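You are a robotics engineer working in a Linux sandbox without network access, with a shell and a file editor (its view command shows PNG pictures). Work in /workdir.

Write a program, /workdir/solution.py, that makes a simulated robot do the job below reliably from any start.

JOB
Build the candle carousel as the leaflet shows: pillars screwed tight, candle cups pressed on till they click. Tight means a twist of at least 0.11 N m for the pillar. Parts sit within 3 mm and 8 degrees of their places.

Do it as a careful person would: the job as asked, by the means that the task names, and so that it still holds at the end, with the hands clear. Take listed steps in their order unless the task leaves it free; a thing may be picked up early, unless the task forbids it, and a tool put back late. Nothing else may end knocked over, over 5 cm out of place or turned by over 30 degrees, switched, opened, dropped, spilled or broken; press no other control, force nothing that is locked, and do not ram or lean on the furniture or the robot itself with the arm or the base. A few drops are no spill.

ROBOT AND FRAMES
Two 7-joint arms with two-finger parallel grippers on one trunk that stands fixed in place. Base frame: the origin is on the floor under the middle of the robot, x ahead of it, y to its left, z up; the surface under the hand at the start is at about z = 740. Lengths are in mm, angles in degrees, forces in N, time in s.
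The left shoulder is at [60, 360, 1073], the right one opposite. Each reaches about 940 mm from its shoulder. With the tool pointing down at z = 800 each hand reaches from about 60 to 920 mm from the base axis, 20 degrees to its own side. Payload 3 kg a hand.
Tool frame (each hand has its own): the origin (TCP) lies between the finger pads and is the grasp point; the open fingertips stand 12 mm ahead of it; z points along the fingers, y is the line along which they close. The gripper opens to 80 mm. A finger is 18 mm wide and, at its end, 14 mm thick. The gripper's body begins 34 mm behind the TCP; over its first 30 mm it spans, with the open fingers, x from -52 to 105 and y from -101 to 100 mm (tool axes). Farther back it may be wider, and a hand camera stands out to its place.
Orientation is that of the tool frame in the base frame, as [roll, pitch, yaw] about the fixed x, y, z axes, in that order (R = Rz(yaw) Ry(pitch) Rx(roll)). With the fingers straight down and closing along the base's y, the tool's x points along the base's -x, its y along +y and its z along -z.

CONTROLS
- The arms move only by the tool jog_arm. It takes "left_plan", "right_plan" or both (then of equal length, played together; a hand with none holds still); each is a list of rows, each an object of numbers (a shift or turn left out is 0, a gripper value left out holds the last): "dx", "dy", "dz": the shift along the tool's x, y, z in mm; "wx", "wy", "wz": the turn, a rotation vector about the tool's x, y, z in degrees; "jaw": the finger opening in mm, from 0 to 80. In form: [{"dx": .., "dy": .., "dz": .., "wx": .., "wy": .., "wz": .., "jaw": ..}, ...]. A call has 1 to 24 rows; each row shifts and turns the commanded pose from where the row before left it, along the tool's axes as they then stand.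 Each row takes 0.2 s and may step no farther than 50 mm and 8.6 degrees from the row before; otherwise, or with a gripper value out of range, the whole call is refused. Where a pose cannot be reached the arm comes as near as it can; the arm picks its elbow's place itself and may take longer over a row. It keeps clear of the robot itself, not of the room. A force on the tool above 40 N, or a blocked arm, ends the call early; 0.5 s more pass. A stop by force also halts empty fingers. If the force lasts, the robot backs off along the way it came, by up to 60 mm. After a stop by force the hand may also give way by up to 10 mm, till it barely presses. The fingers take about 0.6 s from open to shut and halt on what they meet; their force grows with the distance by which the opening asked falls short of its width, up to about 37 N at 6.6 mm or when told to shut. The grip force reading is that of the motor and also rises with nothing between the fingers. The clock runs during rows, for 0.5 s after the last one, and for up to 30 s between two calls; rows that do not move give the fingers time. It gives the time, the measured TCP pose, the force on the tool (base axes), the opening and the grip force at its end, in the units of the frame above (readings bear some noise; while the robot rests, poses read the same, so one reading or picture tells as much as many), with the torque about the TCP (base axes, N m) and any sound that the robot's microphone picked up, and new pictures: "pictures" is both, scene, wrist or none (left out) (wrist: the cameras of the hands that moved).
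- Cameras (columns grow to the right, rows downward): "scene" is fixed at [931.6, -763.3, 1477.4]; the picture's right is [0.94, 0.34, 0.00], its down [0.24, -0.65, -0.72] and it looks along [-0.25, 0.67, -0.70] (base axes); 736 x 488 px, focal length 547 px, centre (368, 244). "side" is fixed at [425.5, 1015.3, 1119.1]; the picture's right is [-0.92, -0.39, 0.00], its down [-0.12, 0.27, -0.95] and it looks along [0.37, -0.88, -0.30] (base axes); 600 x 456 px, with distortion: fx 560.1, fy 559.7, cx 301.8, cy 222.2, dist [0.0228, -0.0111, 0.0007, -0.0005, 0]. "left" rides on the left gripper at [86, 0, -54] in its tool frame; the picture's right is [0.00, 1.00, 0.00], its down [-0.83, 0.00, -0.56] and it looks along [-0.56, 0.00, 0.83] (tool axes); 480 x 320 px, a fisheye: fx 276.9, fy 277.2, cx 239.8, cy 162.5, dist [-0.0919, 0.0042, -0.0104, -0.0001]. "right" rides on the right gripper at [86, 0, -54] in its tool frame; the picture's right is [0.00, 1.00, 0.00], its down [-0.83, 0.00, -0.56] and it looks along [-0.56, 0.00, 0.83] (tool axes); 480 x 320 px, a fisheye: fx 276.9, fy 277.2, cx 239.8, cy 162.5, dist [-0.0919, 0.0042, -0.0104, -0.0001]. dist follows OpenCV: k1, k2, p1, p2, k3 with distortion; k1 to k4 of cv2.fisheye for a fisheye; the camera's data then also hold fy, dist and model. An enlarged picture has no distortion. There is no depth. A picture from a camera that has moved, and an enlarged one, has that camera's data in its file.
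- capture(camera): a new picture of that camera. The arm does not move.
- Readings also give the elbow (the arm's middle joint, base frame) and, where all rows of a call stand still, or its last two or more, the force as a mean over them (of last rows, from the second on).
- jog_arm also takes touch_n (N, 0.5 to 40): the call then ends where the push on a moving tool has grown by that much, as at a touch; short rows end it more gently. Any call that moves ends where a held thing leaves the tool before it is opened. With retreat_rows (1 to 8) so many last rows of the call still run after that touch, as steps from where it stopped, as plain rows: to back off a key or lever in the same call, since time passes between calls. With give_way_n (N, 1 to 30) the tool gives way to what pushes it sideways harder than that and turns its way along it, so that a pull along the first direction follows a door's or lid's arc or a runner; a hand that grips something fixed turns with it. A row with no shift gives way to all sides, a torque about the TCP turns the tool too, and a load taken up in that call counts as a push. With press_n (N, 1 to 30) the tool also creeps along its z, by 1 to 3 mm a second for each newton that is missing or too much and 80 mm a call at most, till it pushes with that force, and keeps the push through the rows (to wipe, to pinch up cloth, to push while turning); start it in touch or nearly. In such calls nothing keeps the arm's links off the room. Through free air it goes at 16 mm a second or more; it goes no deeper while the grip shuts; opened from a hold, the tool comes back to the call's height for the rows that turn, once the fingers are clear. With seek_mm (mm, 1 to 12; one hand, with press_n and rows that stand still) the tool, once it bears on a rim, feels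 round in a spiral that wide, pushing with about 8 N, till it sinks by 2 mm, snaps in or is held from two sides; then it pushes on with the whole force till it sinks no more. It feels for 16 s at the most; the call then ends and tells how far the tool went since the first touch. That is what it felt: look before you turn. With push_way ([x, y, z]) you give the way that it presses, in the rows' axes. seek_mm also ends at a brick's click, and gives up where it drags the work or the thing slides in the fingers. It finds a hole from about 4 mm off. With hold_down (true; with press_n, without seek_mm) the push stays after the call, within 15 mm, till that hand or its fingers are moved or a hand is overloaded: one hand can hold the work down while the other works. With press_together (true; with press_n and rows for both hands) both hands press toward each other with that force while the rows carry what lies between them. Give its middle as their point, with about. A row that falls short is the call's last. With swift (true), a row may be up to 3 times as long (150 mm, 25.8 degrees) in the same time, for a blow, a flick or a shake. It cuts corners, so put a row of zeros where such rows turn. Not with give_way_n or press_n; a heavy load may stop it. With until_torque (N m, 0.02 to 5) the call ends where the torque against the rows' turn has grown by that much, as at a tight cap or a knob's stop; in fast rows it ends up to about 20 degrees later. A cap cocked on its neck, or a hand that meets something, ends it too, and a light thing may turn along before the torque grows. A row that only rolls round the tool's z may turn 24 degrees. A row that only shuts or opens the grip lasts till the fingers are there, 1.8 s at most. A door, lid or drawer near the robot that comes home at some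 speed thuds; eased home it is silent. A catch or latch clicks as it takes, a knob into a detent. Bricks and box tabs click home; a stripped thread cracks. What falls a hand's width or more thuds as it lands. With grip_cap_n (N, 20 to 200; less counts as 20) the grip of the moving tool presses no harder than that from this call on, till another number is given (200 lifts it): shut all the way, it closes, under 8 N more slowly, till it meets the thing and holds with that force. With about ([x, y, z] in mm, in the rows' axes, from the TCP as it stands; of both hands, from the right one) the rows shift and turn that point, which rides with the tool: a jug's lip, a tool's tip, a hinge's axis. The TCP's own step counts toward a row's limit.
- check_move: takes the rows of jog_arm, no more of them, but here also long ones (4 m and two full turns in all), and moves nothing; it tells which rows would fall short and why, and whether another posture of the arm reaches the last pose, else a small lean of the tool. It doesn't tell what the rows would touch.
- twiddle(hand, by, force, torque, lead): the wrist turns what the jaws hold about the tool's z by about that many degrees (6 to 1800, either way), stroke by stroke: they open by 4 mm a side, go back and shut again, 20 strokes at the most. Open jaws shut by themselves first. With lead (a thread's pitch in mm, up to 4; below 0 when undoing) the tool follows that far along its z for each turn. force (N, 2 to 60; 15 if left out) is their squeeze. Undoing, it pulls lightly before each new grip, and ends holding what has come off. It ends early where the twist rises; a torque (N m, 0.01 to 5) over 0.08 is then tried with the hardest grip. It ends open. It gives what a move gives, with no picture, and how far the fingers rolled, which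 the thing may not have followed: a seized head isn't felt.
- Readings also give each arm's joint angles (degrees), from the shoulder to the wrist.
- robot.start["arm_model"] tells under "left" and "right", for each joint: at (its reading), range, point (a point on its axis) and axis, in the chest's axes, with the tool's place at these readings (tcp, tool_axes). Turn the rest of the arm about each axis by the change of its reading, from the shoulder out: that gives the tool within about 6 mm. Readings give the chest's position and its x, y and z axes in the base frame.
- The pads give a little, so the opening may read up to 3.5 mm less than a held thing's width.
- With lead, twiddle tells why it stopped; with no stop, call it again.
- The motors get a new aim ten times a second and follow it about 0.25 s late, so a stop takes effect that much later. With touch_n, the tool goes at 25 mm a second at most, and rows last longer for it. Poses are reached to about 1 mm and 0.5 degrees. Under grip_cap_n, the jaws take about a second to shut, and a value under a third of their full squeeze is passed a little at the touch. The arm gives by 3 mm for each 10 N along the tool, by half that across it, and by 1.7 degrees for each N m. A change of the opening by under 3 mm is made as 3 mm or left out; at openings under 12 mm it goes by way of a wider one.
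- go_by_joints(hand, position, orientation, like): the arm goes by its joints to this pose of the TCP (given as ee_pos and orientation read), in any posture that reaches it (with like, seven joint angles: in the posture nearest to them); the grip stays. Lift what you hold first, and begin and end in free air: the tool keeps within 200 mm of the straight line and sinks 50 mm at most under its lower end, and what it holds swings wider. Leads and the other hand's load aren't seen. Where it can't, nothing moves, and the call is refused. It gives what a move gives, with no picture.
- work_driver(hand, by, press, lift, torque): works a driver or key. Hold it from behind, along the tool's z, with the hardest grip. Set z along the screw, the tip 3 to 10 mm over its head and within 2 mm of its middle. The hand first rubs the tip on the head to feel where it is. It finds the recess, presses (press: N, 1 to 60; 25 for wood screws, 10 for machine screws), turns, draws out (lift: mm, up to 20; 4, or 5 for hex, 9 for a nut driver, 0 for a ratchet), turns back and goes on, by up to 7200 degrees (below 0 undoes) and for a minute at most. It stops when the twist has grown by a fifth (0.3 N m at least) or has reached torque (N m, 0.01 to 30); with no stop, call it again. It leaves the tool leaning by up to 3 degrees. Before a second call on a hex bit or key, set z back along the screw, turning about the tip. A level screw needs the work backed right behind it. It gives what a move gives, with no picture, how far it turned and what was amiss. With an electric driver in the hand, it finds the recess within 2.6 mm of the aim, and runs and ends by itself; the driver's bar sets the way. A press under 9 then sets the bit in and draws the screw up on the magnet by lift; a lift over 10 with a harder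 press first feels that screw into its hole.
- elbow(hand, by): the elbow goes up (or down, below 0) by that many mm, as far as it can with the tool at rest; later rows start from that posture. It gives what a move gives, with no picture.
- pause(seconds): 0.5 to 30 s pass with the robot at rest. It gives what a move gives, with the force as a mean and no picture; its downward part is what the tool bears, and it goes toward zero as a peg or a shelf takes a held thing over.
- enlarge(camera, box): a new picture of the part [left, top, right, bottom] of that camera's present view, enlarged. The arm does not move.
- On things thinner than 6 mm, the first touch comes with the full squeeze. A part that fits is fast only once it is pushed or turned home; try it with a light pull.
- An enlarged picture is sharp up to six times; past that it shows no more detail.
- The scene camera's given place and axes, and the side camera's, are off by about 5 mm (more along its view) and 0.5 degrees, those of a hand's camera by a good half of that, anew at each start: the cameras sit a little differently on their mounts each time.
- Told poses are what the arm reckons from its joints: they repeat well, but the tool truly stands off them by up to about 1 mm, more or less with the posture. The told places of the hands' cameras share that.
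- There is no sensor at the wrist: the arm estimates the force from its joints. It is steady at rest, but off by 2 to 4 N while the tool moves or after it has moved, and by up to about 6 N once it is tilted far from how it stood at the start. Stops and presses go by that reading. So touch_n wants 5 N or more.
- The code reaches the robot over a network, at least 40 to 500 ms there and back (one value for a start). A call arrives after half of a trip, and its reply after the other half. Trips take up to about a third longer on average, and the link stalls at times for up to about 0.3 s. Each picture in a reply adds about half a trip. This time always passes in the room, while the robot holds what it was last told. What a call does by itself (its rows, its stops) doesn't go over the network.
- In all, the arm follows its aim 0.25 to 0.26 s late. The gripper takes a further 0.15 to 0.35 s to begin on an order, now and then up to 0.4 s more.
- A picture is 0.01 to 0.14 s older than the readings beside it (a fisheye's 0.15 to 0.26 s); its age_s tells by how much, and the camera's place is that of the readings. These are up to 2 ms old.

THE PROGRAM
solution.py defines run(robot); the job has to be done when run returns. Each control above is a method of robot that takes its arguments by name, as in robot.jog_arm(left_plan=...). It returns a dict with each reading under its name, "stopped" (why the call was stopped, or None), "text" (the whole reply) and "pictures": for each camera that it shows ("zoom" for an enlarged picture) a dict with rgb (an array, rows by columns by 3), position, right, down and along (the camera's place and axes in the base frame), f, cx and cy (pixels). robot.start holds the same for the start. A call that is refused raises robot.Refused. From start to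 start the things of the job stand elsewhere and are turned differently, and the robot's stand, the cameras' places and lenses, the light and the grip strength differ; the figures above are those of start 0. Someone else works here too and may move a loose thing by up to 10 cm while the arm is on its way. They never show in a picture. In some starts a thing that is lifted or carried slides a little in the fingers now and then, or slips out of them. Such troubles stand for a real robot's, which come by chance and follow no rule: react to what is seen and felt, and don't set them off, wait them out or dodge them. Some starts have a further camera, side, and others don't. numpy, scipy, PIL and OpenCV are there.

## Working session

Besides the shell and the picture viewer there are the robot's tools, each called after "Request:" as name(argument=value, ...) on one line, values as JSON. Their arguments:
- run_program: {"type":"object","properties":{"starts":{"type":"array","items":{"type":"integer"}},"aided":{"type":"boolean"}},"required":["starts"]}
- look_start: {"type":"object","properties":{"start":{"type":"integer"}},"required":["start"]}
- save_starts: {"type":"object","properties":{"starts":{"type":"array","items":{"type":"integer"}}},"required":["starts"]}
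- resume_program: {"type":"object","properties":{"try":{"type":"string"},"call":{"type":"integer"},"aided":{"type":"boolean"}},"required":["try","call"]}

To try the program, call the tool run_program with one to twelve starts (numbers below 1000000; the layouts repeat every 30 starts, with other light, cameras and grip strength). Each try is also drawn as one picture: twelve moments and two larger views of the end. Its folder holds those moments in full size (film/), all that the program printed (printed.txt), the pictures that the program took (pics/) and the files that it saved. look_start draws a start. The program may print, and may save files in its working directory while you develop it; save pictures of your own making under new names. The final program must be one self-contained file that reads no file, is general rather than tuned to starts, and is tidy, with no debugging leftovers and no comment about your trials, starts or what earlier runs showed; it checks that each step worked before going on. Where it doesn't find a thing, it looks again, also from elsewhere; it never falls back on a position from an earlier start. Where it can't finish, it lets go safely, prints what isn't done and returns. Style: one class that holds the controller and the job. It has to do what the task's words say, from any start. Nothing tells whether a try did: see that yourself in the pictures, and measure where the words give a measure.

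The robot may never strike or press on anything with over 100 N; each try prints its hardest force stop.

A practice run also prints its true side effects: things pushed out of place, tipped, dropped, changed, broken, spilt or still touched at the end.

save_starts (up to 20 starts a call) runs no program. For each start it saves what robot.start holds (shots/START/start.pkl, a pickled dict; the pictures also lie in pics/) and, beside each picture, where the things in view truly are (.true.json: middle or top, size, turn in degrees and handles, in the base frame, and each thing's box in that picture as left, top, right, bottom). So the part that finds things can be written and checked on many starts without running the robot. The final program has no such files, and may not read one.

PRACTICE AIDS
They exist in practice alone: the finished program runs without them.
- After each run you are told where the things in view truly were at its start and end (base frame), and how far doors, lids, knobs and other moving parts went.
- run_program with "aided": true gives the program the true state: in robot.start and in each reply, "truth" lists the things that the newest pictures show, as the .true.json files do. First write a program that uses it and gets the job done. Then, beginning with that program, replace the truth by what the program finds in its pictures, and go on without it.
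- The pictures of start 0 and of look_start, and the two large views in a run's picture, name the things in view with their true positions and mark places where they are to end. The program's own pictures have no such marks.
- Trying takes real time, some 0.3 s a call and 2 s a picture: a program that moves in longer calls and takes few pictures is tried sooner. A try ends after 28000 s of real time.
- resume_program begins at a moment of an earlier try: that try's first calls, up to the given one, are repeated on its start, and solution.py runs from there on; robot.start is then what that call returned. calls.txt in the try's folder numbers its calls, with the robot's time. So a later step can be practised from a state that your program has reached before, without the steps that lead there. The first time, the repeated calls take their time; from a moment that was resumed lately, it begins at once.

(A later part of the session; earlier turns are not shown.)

```bash
cd /workdir && sed -n 1,300p src/4_job.py
```

```text
    # ------------------------------------------------------------------ choosing

    @staticmethod
    def gape(item, rough=False):
        """How wide the fingers open round a part."""
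        return WIDTHS[item.kind] + 9 + 7 * (lean(item.pose) > 45 or rough and item.kind in ('house', 'dog'))

    def eases(self, item, pose, maps, rough=True):
        """For each hand, way to hold the part and like turn of it: how easily it is held at this pose."""
        tools = pose @ self.grasps(item.kind)
        eases, ways = np.zeros((2, *tools.shape[:2])), len(GRASPS[item.kind])
        eases[:, :ways] = [self.ease(hand, tools[:ways], self.gape(item), maps) for hand in HANDS]
        if rough and item.kind in ROUGH:
            eases[:, ways:] = [self.ease(hand, tools[ways:], self.gape(item, True), maps) for hand in HANDS]
        return eases * (eases > 2.5)

    def pair(self, item, take, leave):
        """The best hold that suits both ends: its score, hand and grasp, and the like turn that the part ends with."""
        grasps, ends = self.grasps(item.kind), np.array([take.max(2), leave.max(2)])
        tilts, rough = np.degrees(np.arcsin(grasps[:, 0, 2, 0])), np.arange(len(grasps)) >= len(GRASPS[item.kind])
        shallow = (grasps[:, 0, :2, 3] * grasps[:, 0, :2, 2]).sum(1) < -3
        scores = 10 + np.minimum(ends.min(0), 7) + 0.1 * ends.sum(0) - 0.08 * abs(tilts) - 1.5 * (tilts > 1)
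        scores = (scores - 3 * rough - 2 * shallow) * (ends.min(0) > 0)
        hand, way = np.unravel_index(scores.argmax(), scores.shape)
        grasp, other = (grasps[way, end[hand, way].argmax()] for end in (take, leave))
        return SimpleNamespace(score=scores.max(), hand=list(HANDS)[hand], grasp=grasp, rough=rough[way],
                               turn=other @ np.linalg.inv(grasp))

    def plan(self, item, goal):
        maps = self.relief(self.besides(item))
        return self.pair(item, self.eases(item, item.pose, maps, False), self.eases(item, goal, maps, False))

    def free_spots(self, item, hands, avoid=()):
        """Places on the table, within reach of these hands, to set a part down on: the roomiest near it first."""
        taken = self.relief(self.besides(item))[0] > self.table + 3
        room = cv2.distanceTransform(np.uint8(~taken), cv2.DIST_L2, 5)[::2, ::2] * CELL
        spots = CORNER + 2 * CELL * np.moveaxis(np.indices(room.shape), 0, -1)

        def distance(point):
            return np.linalg.norm(spots - point[:2], axis=2)

        for pose in (self.the('base').pose, self.site, *avoid):
            room = np.minimum(room, distance(pose[:3, 3]) - 165)
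        extent = carry(resting(item.kind, item.pose), shape(item.kind).corners)
        room = np.minimum(room, self.inland + 10) - np.linalg.norm(extent[:, :2], axis=1).max()
        stretch = np.max([distance(np.array([60, 360 * HANDS[hand]])) for hand in hands], 0)
        scores = np.minimum(room, 75) - 0.08 * distance(item.pose[:3, 3]) - 0.4 * np.maximum(stretch - 650, 0)
        scores[(room < 20) | (stretch > 790)] = -np.inf
        for _ in range(8):
            spot = spots.reshape(-1, 2)[scores.argmax()]
            if np.isfinite(scores.max()):
                yield shift(*spot, self.table)
            scores[distance(spot) < 80] = -np.inf

    def roomy_pose(self, item, hand, grasp, attitudes, maps, angles=range(0, 360, 15)):
        """A pose on a free spot at which this hand can leave the part in one of these attitudes, and how easily."""
        for spot in self.free_spots(item, [hand]):
            poses = np.array([spot @ turn(z=angle) @ resting(item.kind, attitude) for attitude in attitudes for angle in angles])
            eases = self.ease(hand, poses @ grasp, self.gape(item), maps)
            if eases.max() > 2.5:
                scores = np.where(eases > 2.5, eases - 0.3 * np.array([lean(pose) for pose in poses]), -np.inf)
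                return poses[scores.argmax()], scores.max()
        return None, -np.inf

    def set_aside(self, item, goal=None, avoid=()):
        """Puts a part down on a free spot; if a goal is given, so that it can be taken from there to the goal."""
        maps = self.relief(self.besides(item))
        take = self.eases(item, item.pose, maps)
        leave = take if goal is None else self.eases(item, goal, maps, False)
        if not take.any() or not leave.any():
            return False
        hands = [hand for hand, *ends in zip(HANDS, take, leave) if all(end.any() for end in ends)][-1:] or HANDS
        for spot in self.free_spots(item, hands, avoid):
            options = []
            for angle in range(0, SAME_AFTER.get(item.kind, 15), 30):
                between = self.eases(item, spot @ turn(z=angle), maps)
                first, second = self.pair(item, take, between), self.pair(item, between, between if goal is None else leave)
                options.append((first.score * second.score, first, spot @ turn(z=angle) @ first.turn))
            score, first, pose = max(options, key=lambda option: option[0])
            if score > 0:
                self.pick(item, first)
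                self.set_down(pose, heading(pose @ first.grasp))
                if item.kind in ('house', 'dog'):
                    self.orient(item, [self.close_view(first.hand, carry(item.pose, shape(item.kind).corners))], 30, 3)
                return True
        return False

    def make_way(self, item, goal):
        """Sets aside one of the fewest loose parts that keep the hand from this one or from its goal."""
        loose = [other for other in self.besides(item) if self.is_loose(other)]
        for pose, rough in ((goal, False), (item.pose, True)):
            if not self.eases(item, pose, self.relief(self.besides(item)), rough).any():
                near = [other for other in loose if np.linalg.norm((other.pose - pose)[:2, 3]) < 330]
                eases = self.eases(item, pose, self.relief(self.besides(item, *loose)), rough)
                blocks = np.array([self.eases(item, pose, self.relief([other]), rough).ravel() == 0 for other in near])
                if near and eases.any():
                    way = np.argmin(np.where(eases.ravel() > 0, blocks.sum(0) - eases.ravel() / 20, np.inf))
                    hand = (pose @ self.grasps(item.kind)).reshape(-1, 4, 4)[way % eases[0].size]
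                    return any(self.set_aside(other, avoid=(hand, hand @ shift(z=-170)))
                               for other, blocking in zip(near, blocks[:, way]) if blocking)
        return False

    def is_loose(self, item):
        return item.kind in GRASPS and item not in self.stack(self.the('base'))

    def stand_up(self, item):
        """Takes a fallen part across its axis and swings it upright; failing that, lays it so that this can be done."""
        maps, slant = self.relief(self.besides(item)), lean(item.pose)
        waist = (item.pose @ shift(z=WAISTS[item.kind]))[:3, 3]
        waist[2] = max(waist[2], self.table + 16.5)
        sides = range(0, 360, 30) if slant > 150 else [np.degrees(np.arctan2(item.pose[1, 2], item.pose[0, 2]))]
        options = []
        for hand, side, flip, tilt in product(HANDS, sides, (0, 180), (48, 38, 0, -31)):
            tool, level = shift(*waist) @ pointing(side + flip, tilt), turn(z=-side) @ item.pose
            take, grasp = self.ease(hand, tool[None], self.gape(item), maps)[0], np.linalg.inv(item.pose) @ tool
            if take > 2.5:
                swings = [turn(y=end - slant) @ level for end in ((100,) if slant > 150 else (0, 6, 12, 18))]
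                pose, leave = self.roomy_pose(item, hand, grasp, swings, maps)
                if pose is None:
                    pose, leave = self.roomy_pose(item, hand, grasp, [level], maps, (160, 180, 200))
                options.append((leave + take / 2, pose, SimpleNamespace(hand=hand, grasp=grasp, rough=False)))
        _, pose, plan = max(options, key=lambda option: option[0], default=(0, None, None))
        if pose is None:
            raise RuntimeError(f'the fallen {item.kind} cannot be taken up')
        self.pick(item, plan)
        self.set_down(pose, heading(pose @ plan.grasp))
        item.doubtful = True
        self.put_at(item, shift(*pose[:2, 3], self.table) if lean(pose) < 45 else pose)

    # ------------------------------------------------------------------ handling

    def inspect(self, item):
        """Looks at a figure from two sides, to tell which way it faces."""
        ways = list(product(HANDS, (60, 110, 170)))
        tools = np.array([[shift(*item.pose[:3, 3]) @ polar(back, angle, 125) @ pointing(angle, -10)
                           for angle in range(0, 360, 15)] for _, back in ways])
        maps = self.relief(self.parts)
        eases = np.array([self.ease(hand, row, 60, maps) * (1 - back / 400) for (hand, back), row in zip(ways, tools)])
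        both = np.minimum(eases, np.roll(eases, -4, 1))
        k, first = np.unravel_index(both.argmax(), both.shape)
        hand, views = ways[k][0], []
        self.use(hand)
        for tool in np.roll(tools[k], -first, 0)[[0, 4]]:
            self.travel(hand, tool)
            self.measure(item, [self.glance(hand)], (6, 6, 0, 0, 0, 10))
            views.append(self.close_view(hand, carry(item.pose, shape(item.kind).corners)))
        if self.orient(item, views) < 0.15:
            item.doubtful = True
            raise RuntimeError(f'the {item.kind} does not look as it should')

    def pick(self, item, plan, rise=30):
        hand, self.opened = plan.hand, self.gape(item, plan.rough)
        self.use(hand)
        self.jaws(hand, self.opened)
        self.travel(hand, item.pose @ plan.grasp, 55)
        view, item.doubtful = self.glance(hand), True
        turns = 12 if lean(item.pose) > 45 else 5 * (item.kind in (*SAME_AFTER, 'platter', 'fan'))
        if self.measure(item, [view], (7, 7, 0, 0, 0, turns)) < 0.12 or self.seen(item, [view]) < 0.1:
            raise RuntimeError(f'the {item.kind} is not where it was')
        tool = item.pose @ plan.grasp
        self.glide(hand, [shift(z=(self.aims[hand] - tool)[2, 3]) @ tool, tool], 8, touch_n=9)
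        if not 0.45 * WIDTHS[item.kind] < self.jaws(hand, 0) < self.opened - 3:
            raise RuntimeError(f'the fingers missed the {item.kind}')
        self.held, self.origin, item.holder, item.doubtful = item, (item.pose, item.holder), None, False
        self.grasp = np.linalg.inv(item.pose) @ self.tool(hand)
        if plan.rough and item.kind in ('house', 'dog'):
            self.orient(item, [self.close_view(hand, carry(item.pose, shape(item.kind).corners))], 45, 3)
            self.grasp = np.linalg.inv(item.pose) @ self.tool(hand)
        if rise:
            self.lift(rise)
        self.measure_held(self.held_view(), rise > 0)

    def held_view(self):
        """A view of the held part, and of where it would hang if it had slid."""
        form, pose = shape(self.held.kind), self.held.pose
        if form.radius > 80:
            return self.wide_view(self.active)
        return self.close_view(self.active, np.concatenate([carry(shift(z=z) @ pose, form.corners) for z in (0, -24)]))

    def measure_held(self, view, slides=True):
        """Finds how the part sits in the fingers, which it may have slid and swung in. Flat sides lie square in them."""
        item, tool = self.held, self.tool(self.active)
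        if self.reading[self.active + '_opening'] < 3:
            raise RuntimeError(f'the {item.kind} has slipped out of the fingers')
        frame = shift(*tool[:3, 3]) @ turn(z=heading(tool))
        turns = 5 * (item.kind in ('platter', 'fan') or lean(item.pose) > 45)
        form = shape(item.kind)
        support, pose = self.locate(item, [view], (3, 2, 2 * (form.radius < 35), 0, 0, turns), frame)
        if slides and item.kind != 'base':
            self.put_at(item, pose)
            self.measure(item, [view], (7, 1, 5, 0, 12, 0), frame, [shift(z=z) for z in (0, -8, -16, -24)])
            gain = self.measure(item, [view], (2, 1, 2, 0, 4, turns), frame) - support
            change = np.linalg.norm(carry(item.pose, form.corners) - carry(pose, form.corners), axis=1).max()
            if gain > 0.06 and change > min(4, form.radius / 12):
                pose = item.pose
        self.put_at(item, pose)
        self.grasp = np.linalg.inv(pose) @ tool

    def lift(self, height):
        self.glide(self.active, [shift(z=height) @ self.aims[self.active]], 5 + height / 8)

    def touch_down(self, goal):
        """Lowers the held part till it bears, allowing for how far the hand has settled beside its aim."""
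        tool = shift(*(self.aims[self.active] - self.tool(self.active))[:2, 3]) @ goal @ self.grasp
        if not self.move(self.active, [shift(z=5) @ tool], 2.5, touch_n=6):
            self.move(self.active, [shift(z=-3) @ tool], 1, touch_n=6)
        if self.reading[self.active + '_opening'] < 3:
            raise RuntimeError(f'the {self.held.kind} has slipped out of the fingers')

    def release(self, holder=None):
        item, hand = self.held, self.active
        self.held, item.holder = None, holder
        self.jaws(hand, self.opened)
        self.lift(45)

    def set_down(self, pose, azimuth):
        """Sets the held part on the table at this pose, turned so that the hand's camera is toward the azimuth."""
        item, hand, spot = self.held, self.active, shift(*carry(pose, shape(self.held.kind).middle))
        pose = spot @ turn(z=azimuth - heading(pose @ self.grasp)) @ np.linalg.inv(spot) @ pose
        self.travel(hand, pose @ self.grasp, 25)
        self.measure_held(self.held_view())
        self.touch_down(pose)
        self.put_at(item, shift(*(item.pose - pose)[:2, 3]) @ pose)
        self.release()

    def let_go(self):
        """Frees the hand after a mishap. What it still holds is put on a free spot; what it lost has to be found."""
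        item, hand = self.held, self.active
        if item:
            item.doubtful = True
            with suppress(RuntimeError):
                self.measure_held(self.held_view())
                attitude = item.pose if lean(item.pose) > 45 else np.eye(4)
                pose, _ = self.roomy_pose(item, hand, self.grasp, [attitude], self.relief(self.besides(item)))
                if pose is not None and item.kind != 'base' and self.origin[1] is not self.the('base'):
                    return self.set_down(pose, heading(pose @ self.grasp))
            if self.held and self.reading[hand + '_opening'] > 3:
                self.move(hand, [shift(z=self.table - item.pose[2, 3] - 5) @ self.aims[hand]], 3, touch_n=6)
            elif self.held:
                self.put_at(item, self.origin[0])
                item.holder = self.origin[1]
        self.held = None
        if hand:
            self.jaws(hand, self.opened)
            self.move(hand, [shift(z=50) @ self.aims[hand]], 10)

    def slide(self, item, goal, rise):
        """Carries the base, or turns the platter, along a low and straight way."""
        holder, angle, way = item.holder, wrap(heading(goal) - heading(item.pose)), (goal - item.pose)[:3, 3]
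        shares = np.linspace(0, 1, 3 + int(abs(angle) / 14))
        path = np.array([shift(*way * share) @ item.pose @ turn(z=angle * share) for share in shares])
        maps = self.relief(self.besides(*self.stack(item)))
        eases = np.min([self.eases(item, pose, maps, False) for pose in path], 0)
        plan = self.pair(item, eases, eases)
        if plan.score <= 0:
            return False
        self.pick(item, plan, 0)
        self.glide(plan.hand, shift(*(item.pose - path[0])[:2, 3], rise) @ path @ self.grasp, 15)
        if rise:
            self.touch_down(goal)
        self.put_at(item, goal)
        self.release(holder)
        self.lift(70 if rise else 10)
        view = self.glance(plan.hand)
        self.measure(self.the('base'), [view], (6, 6, 0, 0, 0, 0))
        if (self.measure_spin(view) if holder else self.orient(item, [view], 180, 2)) < 0.15:
            item.doubtful = True
            raise RuntimeError(f'the {item.kind} is not where it was put')
        return True

    def fetch(self, items, holder, seat):
        """Takes up the handiest of these parts so that it can go to the seat; returns the seat, with its like turn."""
        for _ in range(7):
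            goal = holder.pose @ seat
            options = [(self.plan(item, goal), item) for item in items]
            plan, item = max(options, key=lambda option: option[0].score * (1 + option[1].pose[1, 3] / 2000))
            if plan.score > 0:
                self.pick(item, plan)
                return seat @ plan.turn
            if not any(self.set_aside(item, goal) for item in items) and not any(self.make_way(item, goal) for item in items):
                break
        raise RuntimeError(f'no way was found to bring the {items[0].kind} to its place')

    def sight_seat(self, holder, seat, view):
        """Where a close view shows a stud, a peg or a cup."""
        def near(points):
            return np.linalg.norm(points[:, :2] - seat[:2, 3], axis=1) < 15.5

        return self.locate(holder, [view], (4, 4, 0, 0, 0, 0), holder.pose @ seat, focus=near)[1] @ seat

    def sight_ring(self, goal, view):
        """Measures the held figure's foot and the ring below it in one view; returns where the ring is."""
        item, facing = self.held, shift(z=4) @ turn(z=heading(self.tool(self.active)))
        foot, ring = new_part(item.kind, item.pose), new_part('ring', goal)
        for spread in ((5, 3, 4, 5, 5, 0), (1.5, 1, 1.5, 3, 3, 0)):
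            self.fit([foot], [view], spread, [], shift(*foot.pose[:3, 3]) @ facing, 4000, lambda points: points[:, 2] < 8.5)
        for spread in ((4, 4, 3, 0, 0, 0), (1.5, 1, 1.5, 0, 0, 0)):
            self.fit([ring], [view], spread, [foot], shift(*ring.pose[:3, 3]) @ facing, 3000)
        self.put_at(item, shift(*(foot.pose - item.pose)[:3, 3]) @ item.pose)
```

```bash
cd /workdir && sed -n 300,600p src/4_job.py; cat src/9_dev.py
```

```text
        self.put_at(item, shift(*(foot.pose - item.pose)[:3, 3]) @ item.pose)
        self.grasp, self.bare_tint = np.linalg.inv(item.pose) @ self.tool(self.active), self.foot_tint(view)
        return polar(0.3, heading(facing)) @ ring.pose

    def foot_tint(self, view):
        """How blue, against red, the view is low on the held figure's foot. The ring is bluer than the foot."""
        front = shift(*self.held.pose[:3, 3]) @ turn(z=heading(self.tool(self.active)))
        points = carry(front, [polar(11, angle, z)[:3, 3] for angle in range(-40, 41, 10) for z in (1.2, 1.8, 2.4)])
        red, _, blue = self.sample(view.rgb, self.project(view, points)[None])[0].T
        return np.median(np.log((blue + 4) / (red + 4)))

    def line_up(self, holder, seat):
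        """Looks at the seat and at the held part; returns the pose that the part is to be brought to."""
        item, hand, goal = self.held, self.active, holder.pose @ seat
        hover = shift(z=DEPTHS[item.kind] + 22) @ goal @ self.grasp
        if item.kind in ('beam', 'fan'):
            platter = self.the('platter')
            self.glide(hand, [hover @ shift(y=45)], 15, touch_n=9)
            view = self.wide_view(hand)
            self.measure_held(view)
            self.measure(self.the('base'), [view], (3, 3, 0, 0, 0, 2), focus=lambda points: points[:, 2] > 60)
            view, goal = self.close_view(hand, carry(platter.pose, lathe((20, 120), (20, 175)))), holder.pose @ seat
            shaft = self.locate(platter, [view], (2, 2, 0, 2, 2, 0), platter.pose, focus=lambda points: points[:, 2] > 110)[1]
            return shift(*(shaft @ shift(z=170) - goal)[:2, 3]) @ goal
        hides_seat = item.kind == 'pillar' or item.kind == 'cup' and hover[2, 0] > 0.1
        self.glide(hand, [polar(-8 * hides_seat, heading(hover)) @ hover], 8, touch_n=9)
        view = self.close_view(hand, np.concatenate([carry(pose, lathe((15, 0), (15, 25))) for pose in (goal, item.pose)]))
        self.measure_held(view, False)
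        if item.kind in RINGS:
            return self.sight_ring(goal, view)
        return goal if item.kind == 'platter' else self.sight_seat(holder, seat, view)

    def is_seated(self, goal):
        """Whether the held part, which bears on something, has gone home. A cup is pressed till it clicks."""
        item, hand = self.held, self.active
        if (item.pose - goal)[2, 3] > ENTERED[item.kind]:
            return False
        if item.kind in RINGS:
            return self.foot_tint(self.close_view(hand, carry(goal, lathe((18, -4), (18, 20))))) > self.bare_tint + 0.15
        if item.kind == 'cup':
            for force in (26, 30):
                self.press(hand, force, [{}] * 10)
                if any(sound in self.reading['text'] for sound in ('snap', 'click')):
                    return True
            return False
        return True

    def insert(self, holder, seat):
        """Sets the held part into or onto its seat. Where it bears too high, it is lifted and tried a little aside."""
        item, hand, depth = self.held, self.active, DEPTHS[self.held.kind]
        self.travel(hand, holder.pose @ seat @ self.grasp, depth + 35)
        for x, y in PECKS:
            view = self.glance(hand)
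            if self.measure(self.the('base'), [view], (5, 5, 0, 0, 0, 0)) < 0.12:
                raise RuntimeError('the base is not where it was')
            if item.kind in RINGS:
                self.measure_spin(view)
            self.measure_held(self.held_view())
            if not self.ease(hand, (holder.pose @ seat @ self.grasp)[None], self.opened - 4, self.relief(self.besides(item))):
                raise RuntimeError(f'the {item.kind} sits badly in the fingers')
            aside = shift(*carry(turn(z=heading(self.tool(hand))), (x, y, 0)))
            goal = aside @ self.line_up(holder, seat)
            self.glide(hand, [shift(z=depth + 4) @ goal @ self.grasp], 8, touch_n=9)
            if item.kind == 'beam' and not self.move(hand, [shift(z=26) @ goal @ self.grasp], 2.5, touch_n=6):
                goal = aside @ holder.pose @ seat
                self.glide(hand, [shift(z=22) @ goal @ self.grasp])
            if (item.pose - goal)[2, 3] < 30:
                self.touch_down(goal)
                self.press(hand, 6, [{}] * (3 + int((item.pose - goal)[2, 3] / 3)))
                if self.is_seated(goal):
                    return
            self.lift(depth + 22 - (item.pose - goal)[2, 3])
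        raise RuntimeError(f'the {item.kind} does not go into its place')

    # ------------------------------------------------------------------ the job

    def in_the_way(self, site):
        """What stands on the base's way to a site, or too near that site."""
        base, found = self.the('base'), []
        line = np.linspace(base.pose[:2, 3], site[:2, 3], 12)
        for item in self.besides(base):
            points = carry(item.pose, np.concatenate(shape(item.kind).dots)[::5])
            gaps = np.linalg.norm(points[:, None, :2] - line, axis=2)
            wanted = np.interp(points[:, 2] - self.table, (30, 45, 140, 165), (122, 135, 150, 190))
            if gaps[:, 2:].min() < 116 or (gaps[:, -1] < wanted).any():
                found.append(item)
        return found

    def choose_site(self):
        """A place for the base within easy reach of both hands, with its studs in line with the right arm."""
        def trouble(spot):
            weights = [100 if item.holder or item.kind not in GRASPS else 1 + shape(item.kind).radius / 80
                       for item in self.in_the_way(spot)]
            return sum(weights) + np.hypot(spot[0, 3] - 660, (spot[1, 3] + 30) / 2) / 40

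        spots = [shift(x, y, self.table) for x in range(648, 700, 12) for y in range(-110, 50, 10)]
        angles = np.array((10, 0, -10, -18))
        sites = np.array([[spot @ turn(z=angle) for angle in angles] for spot in spots])
        fixed = [item for item in self.parts if item.kind in ('leaflet', 'rack', 'candle')]
        at_ring = self.ease('right', sites @ shift(y=-34, z=56) @ pointing(-90, -33), 35, self.relief(fixed))
        at_stud = self.postures('right', (sites @ shift(70, z=180) @ pointing(0)).reshape(-1, 4, 4))[1]
        troubles = (np.array([[trouble(spot)] for spot in spots]) + 0.5 * np.maximum(7 - at_ring, 0)
                    + np.maximum(10 - at_stud.reshape(at_ring.shape), 0) - angles / 50)
        return sites[np.unravel_index(troubles.argmin(), troubles.shape)]

    def draw_base_near(self):
        """Clears the site and brings the bare base there."""
        base = self.the('base')
        for _ in range(3):
            self.put_at(base, base.pose @ turn(z=180 * (abs(wrap(heading(self.site) - heading(base.pose))) > 90)))
            for item in self.in_the_way(self.site):
                if item.kind in GRASPS and not item.holder and not self.set_aside(item):
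                    raise RuntimeError(f'the {item.kind} cannot be cleared away')
            off = np.linalg.inv(self.site) @ base.pose
            if abs(heading(off)) < 7 and np.linalg.norm(off[:2, 3]) < 12:
                return
            if not self.slide(base, self.site, 8):
                break
        raise RuntimeError('the base cannot be brought within reach')

    def wind_back(self, collar, angle):
        """Lets go, stands the hand upright and rolls it to so many degrees before the middle of its wrist's range."""
        hand = self.active
        self.jaws(hand, 31)
        self.glide(hand, [collar @ pointing(heading(self.aims[hand]))], 8)
        roll = (self.reading[hand + '_joint angles'][6] + 45) * HANDS[hand] - angle
        self.aims[hand] = self.aims[hand] @ turn(z=roll)
        number = int(abs(roll) / 23.5) + 1
        self.jog(hand, [{'wz': roll / number}] * number)

    def base_swing(self, pillar):
        """Rises from a pillar and measures by how many degrees the base has swung round it."""
        base, before = self.the('base'), heading(self.the('base').pose)
        self.jaws(self.active, 31)
        self.lift(85)
        view = self.wide_view(self.active)
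        self.measure(base, [view], (3, 3, 0, 0, 0, 10), pillar.pose, [turn(z=angle) for angle in range(0, -61, -15)])
        self.measure(base, [view], (2, 2, 0, 0, 0, 3))
        return wrap(before - heading(base.pose))

    def resists(self, pillar, angle):
        """Turns a pillar between the fingers; returns whether it stopped them as a tight one does, or took the base along."""
        hand = self.active
        self.reading.update(self.robot.twiddle(hand=hand, by=angle, force=20, torque=TIGHT, lead=1))
        self.aims[hand] = tool = self.tool(hand)
        if 'twist' in (self.reading['stopped'] or ''):
            return True
        swing = self.base_swing(pillar)
        self.glide(hand, [tool], 10, touch_n=9)
        return swing > 6

    def screw(self, pillar, strokes):
        """Runs a pillar down on its stud by long strokes, feels for the thread's end, nips it up and tries the twist."""
        hand, base = self.active, self.the('base')
        collar = shift(*pillar.pose[:2, 3], base.pose[2, 3] + 143)
        self.wind_back(collar, 120 if strokes else 0)
        for left in reversed(range(strokes)):
            self.jaws(hand, 0)
            if self.jog(hand, [{'wz': 24}] * 10 + [{'dz': 0.6}, {'jaw': 31}] + [{'wz': -24}] * (10 if left else 8)):
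                raise RuntimeError('a pillar does not turn')
        self.aims[hand] = self.tool(hand)
        for angle in [130] * (strokes > 0) + [45] * 26:
            if self.resists(pillar, angle):
                self.wind_back(shift(z=-2) @ collar, 0)
                self.jaws(hand, 0)
                self.press(hand, 9, [{}] * 2 + [{'wz': 3}] * 4)
                if self.resists(pillar, 8):
                    break
        else:
            raise RuntimeError('a pillar does not come tight')
        pillar.fast = True
        self.base_swing(pillar)

    def tighten(self, pillar):
        """Comes back to a pillar that stands on its stud but is not yet tight."""
        self.use('right')
        self.jaws('right', 31)
        self.travel('right', shift(*pillar.pose[:2, 3], self.table + 143) @ pointing(-90), 55)
        self.measure(self.the('base'), [self.glance('right')], (5, 5, 0, 0, 0, 5))
        self.glide('right', [shift(*(pillar.pose - self.aims['right'])[:2, 3]) @ self.aims['right']])
        self.screw(pillar, 0)

    def present_ring(self, item, platter, seat):
        """Turns the platter so that the hand gets to a ring between the pillars."""
        now, options = platter.pose, []
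        take = self.eases(item, item.pose, self.relief(self.besides(item)))
        for angle in range(-180, 180, 10):
            self.put_at(platter, now @ turn(z=angle))
            x, y = (np.linalg.inv(self.the('base').pose) @ platter.pose @ seat)[:2, 3]
            if abs(y) > 1.43 * abs(x):
                leave = self.eases(item, platter.pose @ seat, self.relief(self.besides(item)), False)
                handy = leave * (take.any((1, 2), keepdims=True) | ~take.any())
                plans = (self.pair(item, *ends) for ends in ((leave, leave), (handy, handy), (take, leave)))
                options.append((np.dot((1, 0.3, 0.3), [plan.score for plan in plans]), angle))
        self.put_at(platter, now)
        scores, angles = np.array(options).T
        angle = angles[np.argmax(scores + 0.3 * np.minimum(np.roll(scores, 1), np.roll(scores, -1)) + (angles == 0))]
        if angle and not self.slide(platter, now @ turn(z=angle), 0):
            raise RuntimeError('the platter cannot be turned')

    def square_platter(self):
        """Turns the platter to stand between the pillars as it does in the leaflet."""
        platter = self.the('platter')
        angle = wrap(heading(self.the('base').pose) - heading(platter.pose), 180)
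        if abs(angle) > 4:
            self.slide(platter, platter.pose @ turn(z=angle), 0)

    def mount(self, kind, holder, seat):
        """Brings a part of this kind to its seat and fixes it there."""
        items = [item for item in self.parts if item.kind == kind and self.is_loose(item)]
        if kind in ('house', 'dog'):
            self.inspect(items[0])
        if kind in RINGS:
            self.present_ring(items[0], holder, seat)
        if kind == 'beam':
            self.square_platter()
        seat = self.fetch(items, holder, seat)
        item, hand = self.held, self.active
        self.insert(holder, seat)
        if kind == 'pillar':
            self.put_at(holder, shift(*(item.pose - holder.pose @ seat)[:2, 3]) @ holder.pose)
        self.held, item.holder, item.pose, item.fast = None, holder, holder.pose @ seat, kind == 'cup'
        if kind == 'pillar':
            return self.screw(item, 4)
        self.jaws(hand, self.opened)
        self.lift(50)
        view = self.glance(hand)
        self.measure(self.the('base'), [view], (4, 4, 0, 0, 0, 1))
        if self.seen(item, [view]) < 0.1:
            item.doubtful = True
            raise RuntimeError(f'the {kind} has not stayed in its place')

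    def empty_seats(self):
        """The leaflet's steps that are still to do, in its order: a kind of part, its holder and its pose on that."""
        base, platter = self.the('base'), self.the('platter')
        cups = [item for item in self.stack(base) if item.kind == 'cup']
        seats = [*(('pillar', base, seat) for seat in STUDS), ('platter', base, shift(z=24)),
                 *((kind, platter, seat) for kind, seat in RINGS.items()), *(('cup', base, seat) for seat in PEGS),
                 *(('candle', cup, shift(z=12)) for cup in cups), ('beam', base, shift(z=145)), ('fan', platter, shift(z=154))]
        return [(kind, holder, seat) for kind, holder, seat in seats
                if not any(item.kind == kind and item.holder is holder
                           and np.linalg.norm((item.pose - holder.pose @ seat)[:3, 3]) < 20 for item in self.parts)]

    def slack_pillars(self):
        return [item for item in self.stack(self.the('base')) if item.kind == 'pillar' and not item.fast]

    def work(self):
        """Looks over the table and does what is left. Returns True if that look found nothing left to do."""
        self.survey()
        if self.site is None:
            self.site = self.choose_site()
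        for item in self.parts:
            if lean(item.pose) > 45:
                self.stand_up(item)
                return False
        if not self.empty_seats():
            return True
        if len(self.stack(self.the('base'))) == 1:
            self.draw_base_near()
        for pillar in self.slack_pillars():
            self.tighten(pillar)
        while self.empty_seats():
            self.mount(*self.empty_seats()[0])
        return False

    def run(self):
        """Works on till the carousel is seen to be whole, or till several rounds in a row have got no further."""
        fewest, idle, done = np.inf, 0, False
        while idle < 8 and not done:
            try:
                done = self.work()
            except Exception as mishap:
                print(f'Looking again, because {mishap}.')
                with suppress(Exception):
                    self.let_go()
            left = len(self.empty_seats())
            fewest, idle = min(fewest, left), idle + 1 if left >= fewest else 0
        for hand in HANDS:
            with suppress(Exception):
                self.park(hand)
        undone = [f'place a {kind}' for kind, _, _ in self.empty_seats()] + ['tighten a pillar' for _ in self.slack_pillars()]
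        print('The carousel is built.' if done else f'Not done: {", ".join(undone) or "the last check"}.')




import pickle, time, traceback, base64, zlib
KIND={'carousel base':'base','carousel platter':'platter','dog figure':'dog','doghouse figure':'house','fir tree figure':'tree','crossbeam':'beam','fan wheel':'fan','red candle':'candle','pillar':'pillar','candle cup':'cup'}
class Proxy:
    def __init__(s,r,n): s.r=r; s.n=n; s.start=r.start; s.Refused=r.Refused; s.truth=r.start.get('truth',[]); s.last=None
    def __getattr__(s,name):
        f=getattr(s.r,name)
        def g(**kw):
            s.n+=1; r=f(**kw); s.last=r
            if r.get('truth') and name in('capture','enlarge'): s.truth=r['truth']
            if name=='twiddle': print('   #%d'%s.n,'twiddle',r[kw['hand']+'_ee_pos'],r['text'][r['text'].find('fingers rolled'):][:300].replace('\n',' '))
            if name=='jog_arm':
                h='left' if 'left_plan' in kw else 'right'; o={k:v for k,v in kw.items() if 'plan' not in k and k!='push_way'}
                extra=[l for l in r['text'].split('\n') if any(w in l for w in('sound','click','heard','since','thud','crack','left the','slid','short'))]
                if r['stopped'] or 'press_n' in kw or extra: print('   #%d'%s.n,h,o,r[h+'_ee_pos'],'F',r[h+'_wrist_force'],'Mz',r[h+'_moment'][2],'w',r[h+'_opening'],(r['stopped'] or '')[:110].replace('stopped in ','').replace('the force on the tool changed by as much as was asked; the commanded pose now lies on','touch'),extra)
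            return r
        return g
def fmt(T): return '(%.1f %.1f %.1f | %.1f l%.1f)'%(*T[:3,3],heading(T),lean(T))
class Dev(Carousel):
    log=[]; states={}
    def say(s,*a): print('#%d t%.0f'%(s.robot.n,s.reading['time_s']),*a)
    def view_from(s,hand,pic):
        v=super().view_from(hand,pic); v.tag=dict(call=s.robot.n,hand=hand,tool=s.tool(hand),opening=s.reading[hand+'_opening'],corr=s.corrections[hand],zoom=pic.get('model')!='fisheye',green=s.greens.get(hand)); return v
    def err(s,item,T):
        L=[t for t in s.robot.truth if KIND.get(t['name'])==item.kind]; e=''
        if L:
            m=(T@shift(2*(item.kind=='dog'),0,shape(item.kind).middle[2]))[:3,3]
            t=min(L,key=lambda t:np.linalg.norm(t['centre']-m)); d=m-t['centre']
            if np.hypot(*d[:2])<40: e='err %.1f %.1f %.1f'%tuple(d)+(' yaw %.1f'%wrap(heading(T)-t['yaw'],PERIODS.get(item.kind,180)) if item.kind in(*PERIODS,'beam') else '')
        return e
    def locate(s,item,views,spread,frame=None,starts=(np.eye(4),),focus=None):
        before=item.pose; snap=[(p.serial,p.kind,p.pose,p.holder and p.holder.serial,p.fast) for p in s.parts]
        q,T=super().locate(item,views,spread,frame,starts,focus)
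        s.log.append(dict(views=[v.tag for v in views],parts=snap,item=item.serial,held=s.held and s.held.serial,after=T,q=q,spread=spread,frame=frame,truth=s.robot.truth,focus=bool(focus)))
        s.say('  fit',item.kind,'held' if item is s.held else '','Z' if views[0].tag['zoom'] else 'W','F' if focus else '','q%.2f'%q,fmt(T),'d',np.round((T-before)[:3,3],1),s.err(item,T))
        try:
            v=views[-1]; im=(255*(v.rgb/255.)**.7).astype(np.uint8); P,n=s.outline(v,[new_part(item.kind,T)],s.besides(item)); uv=s.project(v,P)
            for u,w in uv: im[int(round(w)),int(round(u))]=(0,255,255)
            if not v.tag['zoom'] and len(uv): a0=np.maximum(uv.min(0)-25,0).astype(int);b0=(uv.max(0)+25).astype(int); im=im[a0[1]:b0[1],a0[0]:b0[0]]
            cv2.imwrite('ov_%04d_%s.jpg'%(v.tag['call'],item.kind),im[...,::-1],[1,90])
        except Exception as x: pass
        return q,T
    def measure_held(s,view,slides=True):
        b=s.held.pose; super().measure_held(view,slides); s.say('  HELD',s.held.kind,fmt(s.held.pose),'d',np.round((s.held.pose-b)[:3,3],1),s.err(s.held,s.held.pose))
    def press(s,hand,force,rows,**o):
        r=super().press(hand,force,rows,**o)
        if s.held and getattr(s,'goal',None) is not None: s.say('  PROUD',s.held.kind,force,np.round((s.held.pose-s.goal)[[2,0,1],3],1))
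        return r
    def sight_ring(s,goal,view):
        b=s.held.pose; r=super().sight_ring(goal,view); F=turn(z=heading(s.tool(s.active)))[:3,:3]
        s.say('  RING moved',np.round((r-goal)[:3,3]@F,1),'foot moved',np.round((s.held.pose-b)[:3,3]@F,1))
        try:
            im=(255*(view.rgb/255.)**.7).astype(np.uint8); P,n=s.outline(view,[s.held,new_part('ring',r)],[])
            for u,w in s.project(view,P): im[int(round(w)),int(round(u))]=(0,255,255)
            cv2.imwrite('ov_%04d_ring.jpg'%view.tag['call'],im[...,::-1],[1,90])
        except Exception as x: pass
        return r
    def spot_studs(s,base,view,within):
        T=super().spot_studs(base,view,within); s.say('  STUDS',fmt(T),s.err(base,T)); return T
    def foot_tint(s,view):
        r=super().foot_tint(view); s.say('  tint %.2f'%r); return r
    def pick(s,item,plan,rise=30):
        t=item.pose@plan.grasp; s.say('PICK',item.kind,plan.hand,'score %.1f az %.0f tilt %.0f'%(getattr(plan,'score',0),heading(t),np.degrees(np.arcsin(t[2,0]))),fmt(item.pose)); super().pick(item,plan,rise); s.say('  opening',s.reading[plan.hand+'_opening'],s.reading[plan.hand+'_grip_force'],'joints',s.reading[plan.hand+'_joint angles'])
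    def touch_down(s,goal):
        s.goal=goal; e=np.round((s.held.pose-goal)[:2,3],1); super().touch_down(goal); t=s.tool(s.active); s.say('  touch %.1f'%(s.held.pose-goal)[2,3],'off',e,np.round((s.held.pose-goal)[:2,3],1),'az %.0f'%heading(t))
    def glide(s,hand,poses,*a,**k):
        n=s.robot.n
        try: return super().glide(hand,poses,*a,**k)
        finally:
            e=(s.tool(hand)-poses[-1])[:3,3]
            if np.linalg.norm(e)>1.5 or (s.robot.n>n+1 and len(poses)<3): s.say('  glide calls',s.robot.n-n,'err',np.round(e,1),s.reading[hand+'_joint angles'])
    def release(s,holder=None):
        s.say('  release',s.held.kind,fmt(s.held.pose)); super().release(holder)
    def snapshot(s,what):
        d={k:v for k,v in s.__dict__.items() if k not in('robot','reading','seats')}
        d['lenses']={h:dict(l,rgb=np.zeros(l['rgb'].shape,np.uint8)) for h,l in s.lenses.items()}
        s.states[s.robot.n]=zlib.compress(pickle.dumps(d)); s.say('=====',what,'cpu %.0f'%time.process_time())
        pickle.dump(dict(log=s.log,states=s.states),open('log.pkl','wb'))
    def mount(s,kind,*a): s.snapshot(kind); return super().mount(kind,*a)
    def draw_base_near(s): s.snapshot('base'); return super().draw_base_near()
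    def work(s):
        s.snapshot('work')
        if s.reading['time_s']>LIMIT: raise SystemExit
        try: return super().work()
        except Exception as e:
            s.say('!!!!!',e if type(e) is RuntimeError else traceback.format_exc()[-900:]); s.snapshot('mishap')
            s.mishaps=getattr(s,'mishaps',0)+1
            if s.mishaps>MISHAPS: raise SystemExit
            raise
    def let_go(s):
        try: return super().let_go()
        except Exception as e: s.say('!!!!! let_go',e if type(e) is RuntimeError else traceback.format_exc()[-900:]); raise
    def find(s,item,views):
        super().find(item,views); s.say('FOUND',item.kind,fmt(item.pose),'seen %.2f'%s.seen(item,views),s.err(item,item.pose))
LIMIT,MISHAPS=2200,6
def run(robot):
    if STATE:
        c=Dev.__new__(Dev); c.__dict__.update(pickle.loads(zlib.decompress(base64.b64decode(STATE)))); c.robot=Proxy(robot,CALL); c.reading=dict(robot.start); c.mishaps=0
    else: c=Dev(Proxy(robot,0))
    try: main(c)
    except BaseException: print(traceback.format_exc()[-900:])
    c.snapshot('end')
    print(' '*TAIL)
```

```bash
cd /workdir && cat p.sh sm.sh lg.py m_full.py mk.py; ./sm.sh 023_start163 023_start166 023_start168 023_start169 023_start172 023_start174 023_start175 023_start177; ls runs/023_start164 | head -20
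```

```text
#!/bin/bash
# p.sh run from_call to_call [grep -v pattern]
awk -v a=$2 -v b=$3 '{ if (match($0,/#[0-9]+/)) n=substr($0,RSTART+1,RLENGTH-1)+0; if (n>=a && n<=b) print }' runs/$1/printed.txt | grep -v '^ *$' | sed -e 's/the force on the tool changed by as much as was.*/TOUCH/; s/ (right hand)//; s/ (left hand)//; s/  */ /g; s/ \[\]$//' | grep -v -e "${4:-zzzz}" | cut -c1-${W:-190}
#!/bin/bash
# sm.sh runs... : compact summary
for r in "$@"; do python3 - $r <<'P'
import sys,re
r=sys.argv[1]; out=[]; 
for l in open(f'/workdir/runs/{r}/printed.txt'):
    m=re.search(r'#(\d+) t(\d+) ===== (\w+)',l)
    if m and m[3] not in('mishap',): out.append(' %s@%s'%(m[3][:4],m[1]))
    elif 'PICK' in l: w=l.split(); out.append(' [%s %s%s]'%(w[3][:3],w[4][0],w[10]))
    elif ' touch ' in l and 'off' in l and 'touch_n' not in l: out.append(' t%s'%l.split()[3])
    elif 'tint' in l: out.append('(%s)'%l.split()[-1][1:])
    elif 'twiddle' in l: out.append(' w%s%s'%(re.search(r'rolled: (-?\d+)',l)[1],'!' if 'twist' in l else ''))
    elif 'snap' in l or 'click' in l: out.append('*')
    elif '!!!!!' in l: out.append('\n   !!'+l.strip()[:150]+'\n   ')
    elif 'HELD' in l:
        m=re.search(r'l([\d.]+)\) d \[(.*?)\]',l); d=[float(x) for x in m[2].split()]
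        if abs(d[2])>2.5 or float(m[1])>3 and max(map(abs,d))>2.5: out.append(' SLID(%s l%s dz%.0f)'%(l.split()[0],m[1],d[2]))
    elif l.startswith(('Not done','The carousel')): out.append('\n   '+l.strip())
print(r,''.join(out))
P
done
from dev import *
import json,zlib,os,sys
from PIL import Image
def pics(run): return sorted(glob.glob(f'/workdir/runs/{run}/pics/*.png'),key=lambda f:int(os.path.basename(f).split('_')[0]))
def loadpic(f):
    j=dict(json.load(open(f[:-4]+'.json'))); j['rgb']=np.array(Image.open(f).convert('RGB')); return j
def log(run): return pickle.load(open(f'/workdir/runs/{run}/log.pkl','rb'))
def state(run,call):
    c=Carousel.__new__(Carousel); c.__dict__.update(pickle.loads(zlib.decompress(log(run)['states'][call]))); return c
class Run:
    def __init__(s,name):
        s.name=name; G=log(name); s.L=G['log']; s.S=G['states']
        calls=[int(l.split()[0]) for l in open(f'/workdir/runs/{name}/calls.txt') if l.split()[-1] in('capture','enlarge')]
        fs=[f for f in pics(name) if not os.path.basename(f).startswith('000')]
        s.file=dict(zip(calls[-len(fs):] if len(fs)<len(calls) else calls,fs)); s.cache={}
        s.last=pickle.loads(zlib.decompress(s.S[max(s.S)]))
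    def view(s,tag,label=False):
        if tag['call'] not in s.cache:
            if len(s.cache)>8: s.cache.clear()
            s.cache[tag['call']]=C.make_view(loadpic(s.file[tag['call']]),tag['corr'],C.hand_parts(tag['tool'],tag['opening']))
        v=s.cache[tag['call']]; v.tag=tag
        if label and not hasattr(v,'labels'): C.label(v,s.last['greens'][tag['hand']])
        return v
    def parts(s,e):
        P={t[0]:SimpleNamespace(serial=t[0],kind=t[1],pose=t[2].copy(),holder=t[3],fast=len(t)>4 and t[4],doubtful=False) for t in e['parts']}
        for p in P.values(): p.holder=P.get(p.holder) if p.holder is not None else None
        return P
    def kind(s,e): return [t[1] for t in e['parts'] if t[0]==e['item']][0]
    def find(s,call,kind): return [e for e in s.L if e['views'][-1]['call']==call and s.kind(e)==kind]
    def ctl(s,e,label=False,cls=None):
        c=(cls or Carousel).__new__(cls or Carousel); c.__dict__.update(s.last); P=s.parts(e); c.parts=list(P.values())
        tag=e['views'][-1]; c.active=tag['hand']; c.held=P.get(e['held']); c.tool=lambda h:tag['tool']; c.reading={c.active+'_opening':tag['opening']}
        if c.held: c.grasp=np.linalg.inv(c.held.pose)@tag['tool']
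        return c,P[e['item']],[s.view(t,label) for t in e['views']]
def fmt(T): return '(%.1f %.1f %.1f | %.1f l%.1f)'%(*T[:3,3],heading(T),lean(T))
def true_of(e,kind,T):
    L=[t for t in e['truth'] if KIND.get(t['name'])==kind]
    m=carry(T,shape(kind).middle)
    return min(L,key=lambda t:np.linalg.norm(t['centre']-m)) if L else None
RUNS21=[f'021_start{k}' for k in (120,121,123,125,127,131,132,135,137,140,143,146)]
def main(c):
    c.run()
import sys,glob,pickle,base64,zlib
from types import SimpleNamespace
import numpy as np
# mk.py main.py [try call] 
src=''.join(open(f).read() for f in sorted(glob.glob('/workdir/src/[0-8]_*.py')))+open('/workdir/src/9_dev.py').read()
st,call='',0
if len(sys.argv)>3:
    call=int(sys.argv[3]); L=pickle.load(open(f'/workdir/runs/{sys.argv[2]}/log.pkl','rb'))
    if call in L['states']: st=L['states'][call]
    else:
        d=pickle.loads(zlib.decompress(L['states'][max(k for k in L['states'] if k<call)]))
        e=[e for e in L['log'] if e['views'][-1]['call']==call][-1]; P={p.serial:p for p in d['parts']}; tag=e['views'][-1]
        for n,k,p,h,f in e["parts"]: P[n].pose=p; P[n].holder=P.get(h); P[n].fast=f
        P[e['item']].pose=e['after']; d['active']=tag['hand']; d['aims'][tag['hand']]=tag['tool']; d['held']=P.get(e['held'])
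        if d['held']: d['grasp']=np.linalg.inv(d['held'].pose)@tag['tool']
        st=zlib.compress(pickle.dumps(d))
    st=base64.b64encode(st).decode()
open('/workdir/solution.py','w').write(src+f'STATE,CALL,TAIL={st!r},{call},2500\n'+open(sys.argv[1]).read())
023_start163  work@0 base@21 [bas r-10] t0.2 pill@37 [pil r0] t2.9 w87! w8 w2! w0! pill@86 [pil r0] t2.8 w92! w0! plat@124 [pla l0] t-0.2 tree@145 [pla r-0] [tre r-30](0.76) t0.0(0.27) hous@180 [pla l0] [hou r-36](0.83) t-0.3(0.27) dog@228 [pla l-0] [dog l-30](0.77) t0.3(0.27) cup@271 [cup l-20] t5.2* cup@295 [cup r30] t1.6* cup@322 [cup r-10] t4.4* cup@346 [cup r-10] t4.4* cand@368 [can r0] t-0.9 cand@387 [can r0] t-0.0 cand@407 [can r-10] t-0.7 cand@429 [can r0] t-0.2 beam@450 [bea l0] t0.2 fan@478 [fan l-20] t-0.0 work@498
   The carousel is built. end@514
023_start166  work@0 base@21 [bas l-10] t-0.1 pill@37 [pil r0] t2.9 w87! w0! pill@79 [pil r0] t3.1 w87! w0! plat@117 [pla l0] SLID(#126 l0.7 dz-14) t2.0 tree@139 [pla r0] [tre r-30](0.77) t3.4(0.77)(0.76) t5.8(0.77) t-0.5(0.31) hous@198 [pla r0] [hou r-36](0.86) t1.2(0.30) dog@239 [pla r0] [dog r0] t-1.1 [dog r-30](0.90) t0.6(0.31) cup@294 [cup l-10] t7.6* cup@319 [cup r-10] t1.8* cup@345 [cup r-10] SLID(#357 l0.2 dz-3) t1.3* cup@368 [cup r-10] t3.8* cand@391 [can r0] t0.1 cand@410 [can r0] t-0.0 cand@432 [can r0] t0.2 cand@453 [can r-20] t0.1 beam@475 [bea l0] t0.5 fan@502 [fan l-10] t-0.2 work@525
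   The carousel is built. end@541
023_start168  work@0 base@21 [cup r0] t-0.5 [bas r-10] t-0.0 pill@50 [pil r0] t2.8 w87! w0! pill@89 [pil r0] t3.2 w86! w8 w2! w0! plat@139 [pla l0] t0.1 tree@161 [pla r-0] [tre r-30](0.70) t0.5(0.21) hous@196 [pla l0] [hou r0] t0.2 [hou r0] t-1.5 [hou r-36](0.78) t-0.2(0.21) dog@272 [pla r-0] [dog r15] t-1.8 [dog r-30](0.80) t1.0(0.22) cup@326 [cup l-10] t2.7* cup@350 [cup r-10] t0.9* cup@375 [cup r-10] t1.0* cup@398 [cup r-20] t2.1* cand@422 [can r-10] SLID(#430 l8.0 dz1) t15.8 t15.6 t16.1 SLID(#461 l5.7 dz1) t1.1 cand@471 [can r0] t-0.7 cand@492 [can r0] t0.5 cand@512 [can r-10] t0.2 beam@533 [bea l0] t0.3 fan@561 [fan l-10] t-0.2 work@583
   The carousel is built. end@598
023_start169  work@0 base@21 [bas l0] t0.0 pill@37 [pil r0] t3.0 w87! w0! pill@78 [pil r0] t3.1 w87! w0! plat@116 [pla l0] t0.2 tree@138 [pla l-0]
   !!#149 t385 !!!!! no way was found to bring the tree to its place
    work@151 tree@163
   !!#163 t425 !!!!! no way was found to bring the tree to its place
    work@163 tree@175 [hou r-30] t0.0 [can r0] t-1.5 [tre r43] t0.3 [tre l-30](1.08) t3.3(0.45) hous@249 [pla r-0] [hou r-36](0.85) t0.3(0.26) dog@292 [pla r-0] [dog l30] SLID(#326 l0.5 dz-7) t-2.2 [dog l-30](0.84) t1.1(0.27) cup@358 [cup l-10] t1.5* cup@379 [cup l-10] t0.8* cup@402 [cup r-10] t0.8* cup@427 [cup r-10] t4.2* cand@449 [can r0] t0.1 cand@469 [can r0] t-0.1 cand@490 [can r0] t-0.4 cand@511 [can r-20] t0.0 beam@532 [bea l0] t-0.0 fan@558 [fan l0] t0.1 work@580
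   The carousel is built. end@595
023_start172  work@0
   !!#19 t29 !!!!! the house is not to be seen
    work@19 [hou r38]
   !!#39 t126 !!!!! the house is not where it was
    work@41 base@52 [bas l0] t0.0 pill@68 [pil r0] t3.4 w86! w0! pill@111 [pil r0] t3.1 w92! w0! plat@149 [pla l0] t-0.1 tree@171 [pla r0] [tre r-30](0.74) t0.2(0.26) hous@208 [pla l-0] [hou r-36](0.83) t0.7(0.24) dog@255 [pla l0] [dog r20] t-2.5 [dog r-30](0.84) t4.2(0.25) cup@321 [cup l-10] t1.2* cup@347 [cup r-10] t1.5* cup@372 [cup r-10] t1.3* cup@394 [cup r-10] t-0.0* cand@415 [can r0] t0.1 cand@435 [can r0] t0.3 cand@456 [can r0] t0.0 cand@477 [can r-20] t0.1 beam@498 [bea l0] t0.3 fan@524 [fan l-10] SLID(#534 l0.4 dz-3) t-0.4 work@545
   The carousel is built. end@560
023_start174  work@0 base@21 [bas r0] t-0.1 pill@36 [pil r0] t3.0 w96! w0! pill@74 [pil r0] t3.1 w86! w0! plat@112 [pla l0]
   !!#118 t316 !!!!! the platter is no longer where it was
    work@120 plat@132 [pla l-10] t-0.2 tree@155 [pla l-0] [tre r-30](0.73) t0.7(0.26) hous@191 [pla r0] [hou r0] t-0.3 [hou r-36](0.83) t0.1(0.25) dog@244 [pla r0] [dog r0] t-0.6 [dog l-30](0.77) t0.8(0.23) cup@302 [cup l-10] t1.0* cup@325 [cup r-10] t1.4* cup@350 [cup r-10] t1.0* cup@372 [cup r0] t0.8* cand@393 [can r0] t0.1 cand@412 [can r0] t0.0 cand@434 [can r0] SLID(#442 l1.0 dz-16) t0.2 cand@454 [can r-20] t0.1 beam@476 [pla r0] [bea l0] t0.1 fan@517 [fan l43] t0.4 [fan l-0] t-0.1 work@553
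   The carousel is built. end@566
023_start175  work@0 base@22 [cup r0]
   !!#28 t69 !!!!! the cup is no longer where it was
    work@30 base@41 [cup r0] t-0.3 [cup r0] t-0.4 [bas l-20] t-0.1 pill@89 [pil r0] t3.0 w86! w0! pill@131 [pil r0] t2.8 w86! w8 w2! w0! plat@180 [pla r0] t-0.1 tree@199 [pla l-0] [tre r-15] t-0.5 [tre r-30](0.75) t0.8(0.29) hous@252 [pla l0] [hou r0] t0.5 [hou r-36] SLID(#299 l4.0 dz-5)(0.87) t0.7(0.30) dog@314 [pla l0] [dog r-30](0.90) t0.8(0.28) cup@361 [cup l-30] t7.2 t1.5* cup@396 [cup r-10] t1.8* cup@420 [cup r-10]
   !!#428 t984 !!!!! the right hand was stopped on its way: stopped in row 5 (right hand): the held thing left the tool; the commanded pose is now the meas
    work@431 cup@441 [cup r-10] t1.2* cup@465 [cup r-10] t5.8* cand@487 [can r-20] t0.4 cand@508 [can r0] t-0.1 cand@529 [can r0] t-0.8 cand@549 [can r0] t0.3 beam@571 [pla r0] [bea l0] t-0.4 fan@609 [fan l0] t0.0 work@632
   The carousel is built. end@647
023_start177  work@0 base@21 [cup r0] t0.3 [cup r0] t0.7 [bas l0] t-0.1 pill@66 [pil r0] t3.2 w87! w1! pill@107 [pil r0] t2.9 w96! w0! plat@145 [pla l0] t-0.1 tree@168 [pla r-0] [tre r0] t1.1 [tre r-30](0.71) t0.2(0.22) hous@221 [pla l0] [hou r-36](0.79) t0.4(0.21) dog@270 [pla l0] [dog l0] t-1.1 [dog l-30](0.70) t0.6(0.18) cup@325 [cup l-20] t1.5* cup@347 [cup r-10] t1.8* cup@373 [cup r0] t2.5* cup@395 [cup r-10] t5.7* cand@415 [can r0] SLID(#425 l7.6 dz-3) t12.6 t1.2 cand@444 [can r0] t1.1 cand@464 [can r-20] t0.1 cand@485 [can r0] t1.2 beam@507 [bea l0] t0.1 fan@534 [fan l0]
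   !!#538 t1183 !!!!! the fan is not where it was
    work@540 fan@552 [fan l-20] t0.0 work@578
   The carousel is built. end@591
calls.txt
film
film.png
log.pkl
ov_0016_base.jpg
ov_0016_beam.jpg
ov_0016_cup.jpg
ov_0016_dog.jpg
ov_0016_fan.jpg
ov_0016_house.jpg
ov_0016_leaflet.jpg
ov_0016_platter.jpg
ov_0016_rack.jpg
ov_0016_tree.jpg
ov_0017_base.jpg
ov_0018_platter.jpg
ov_0019_fan.jpg
ov_0020_house.jpg
ov_0021_dog.jpg
ov_0026_base.jpg
```

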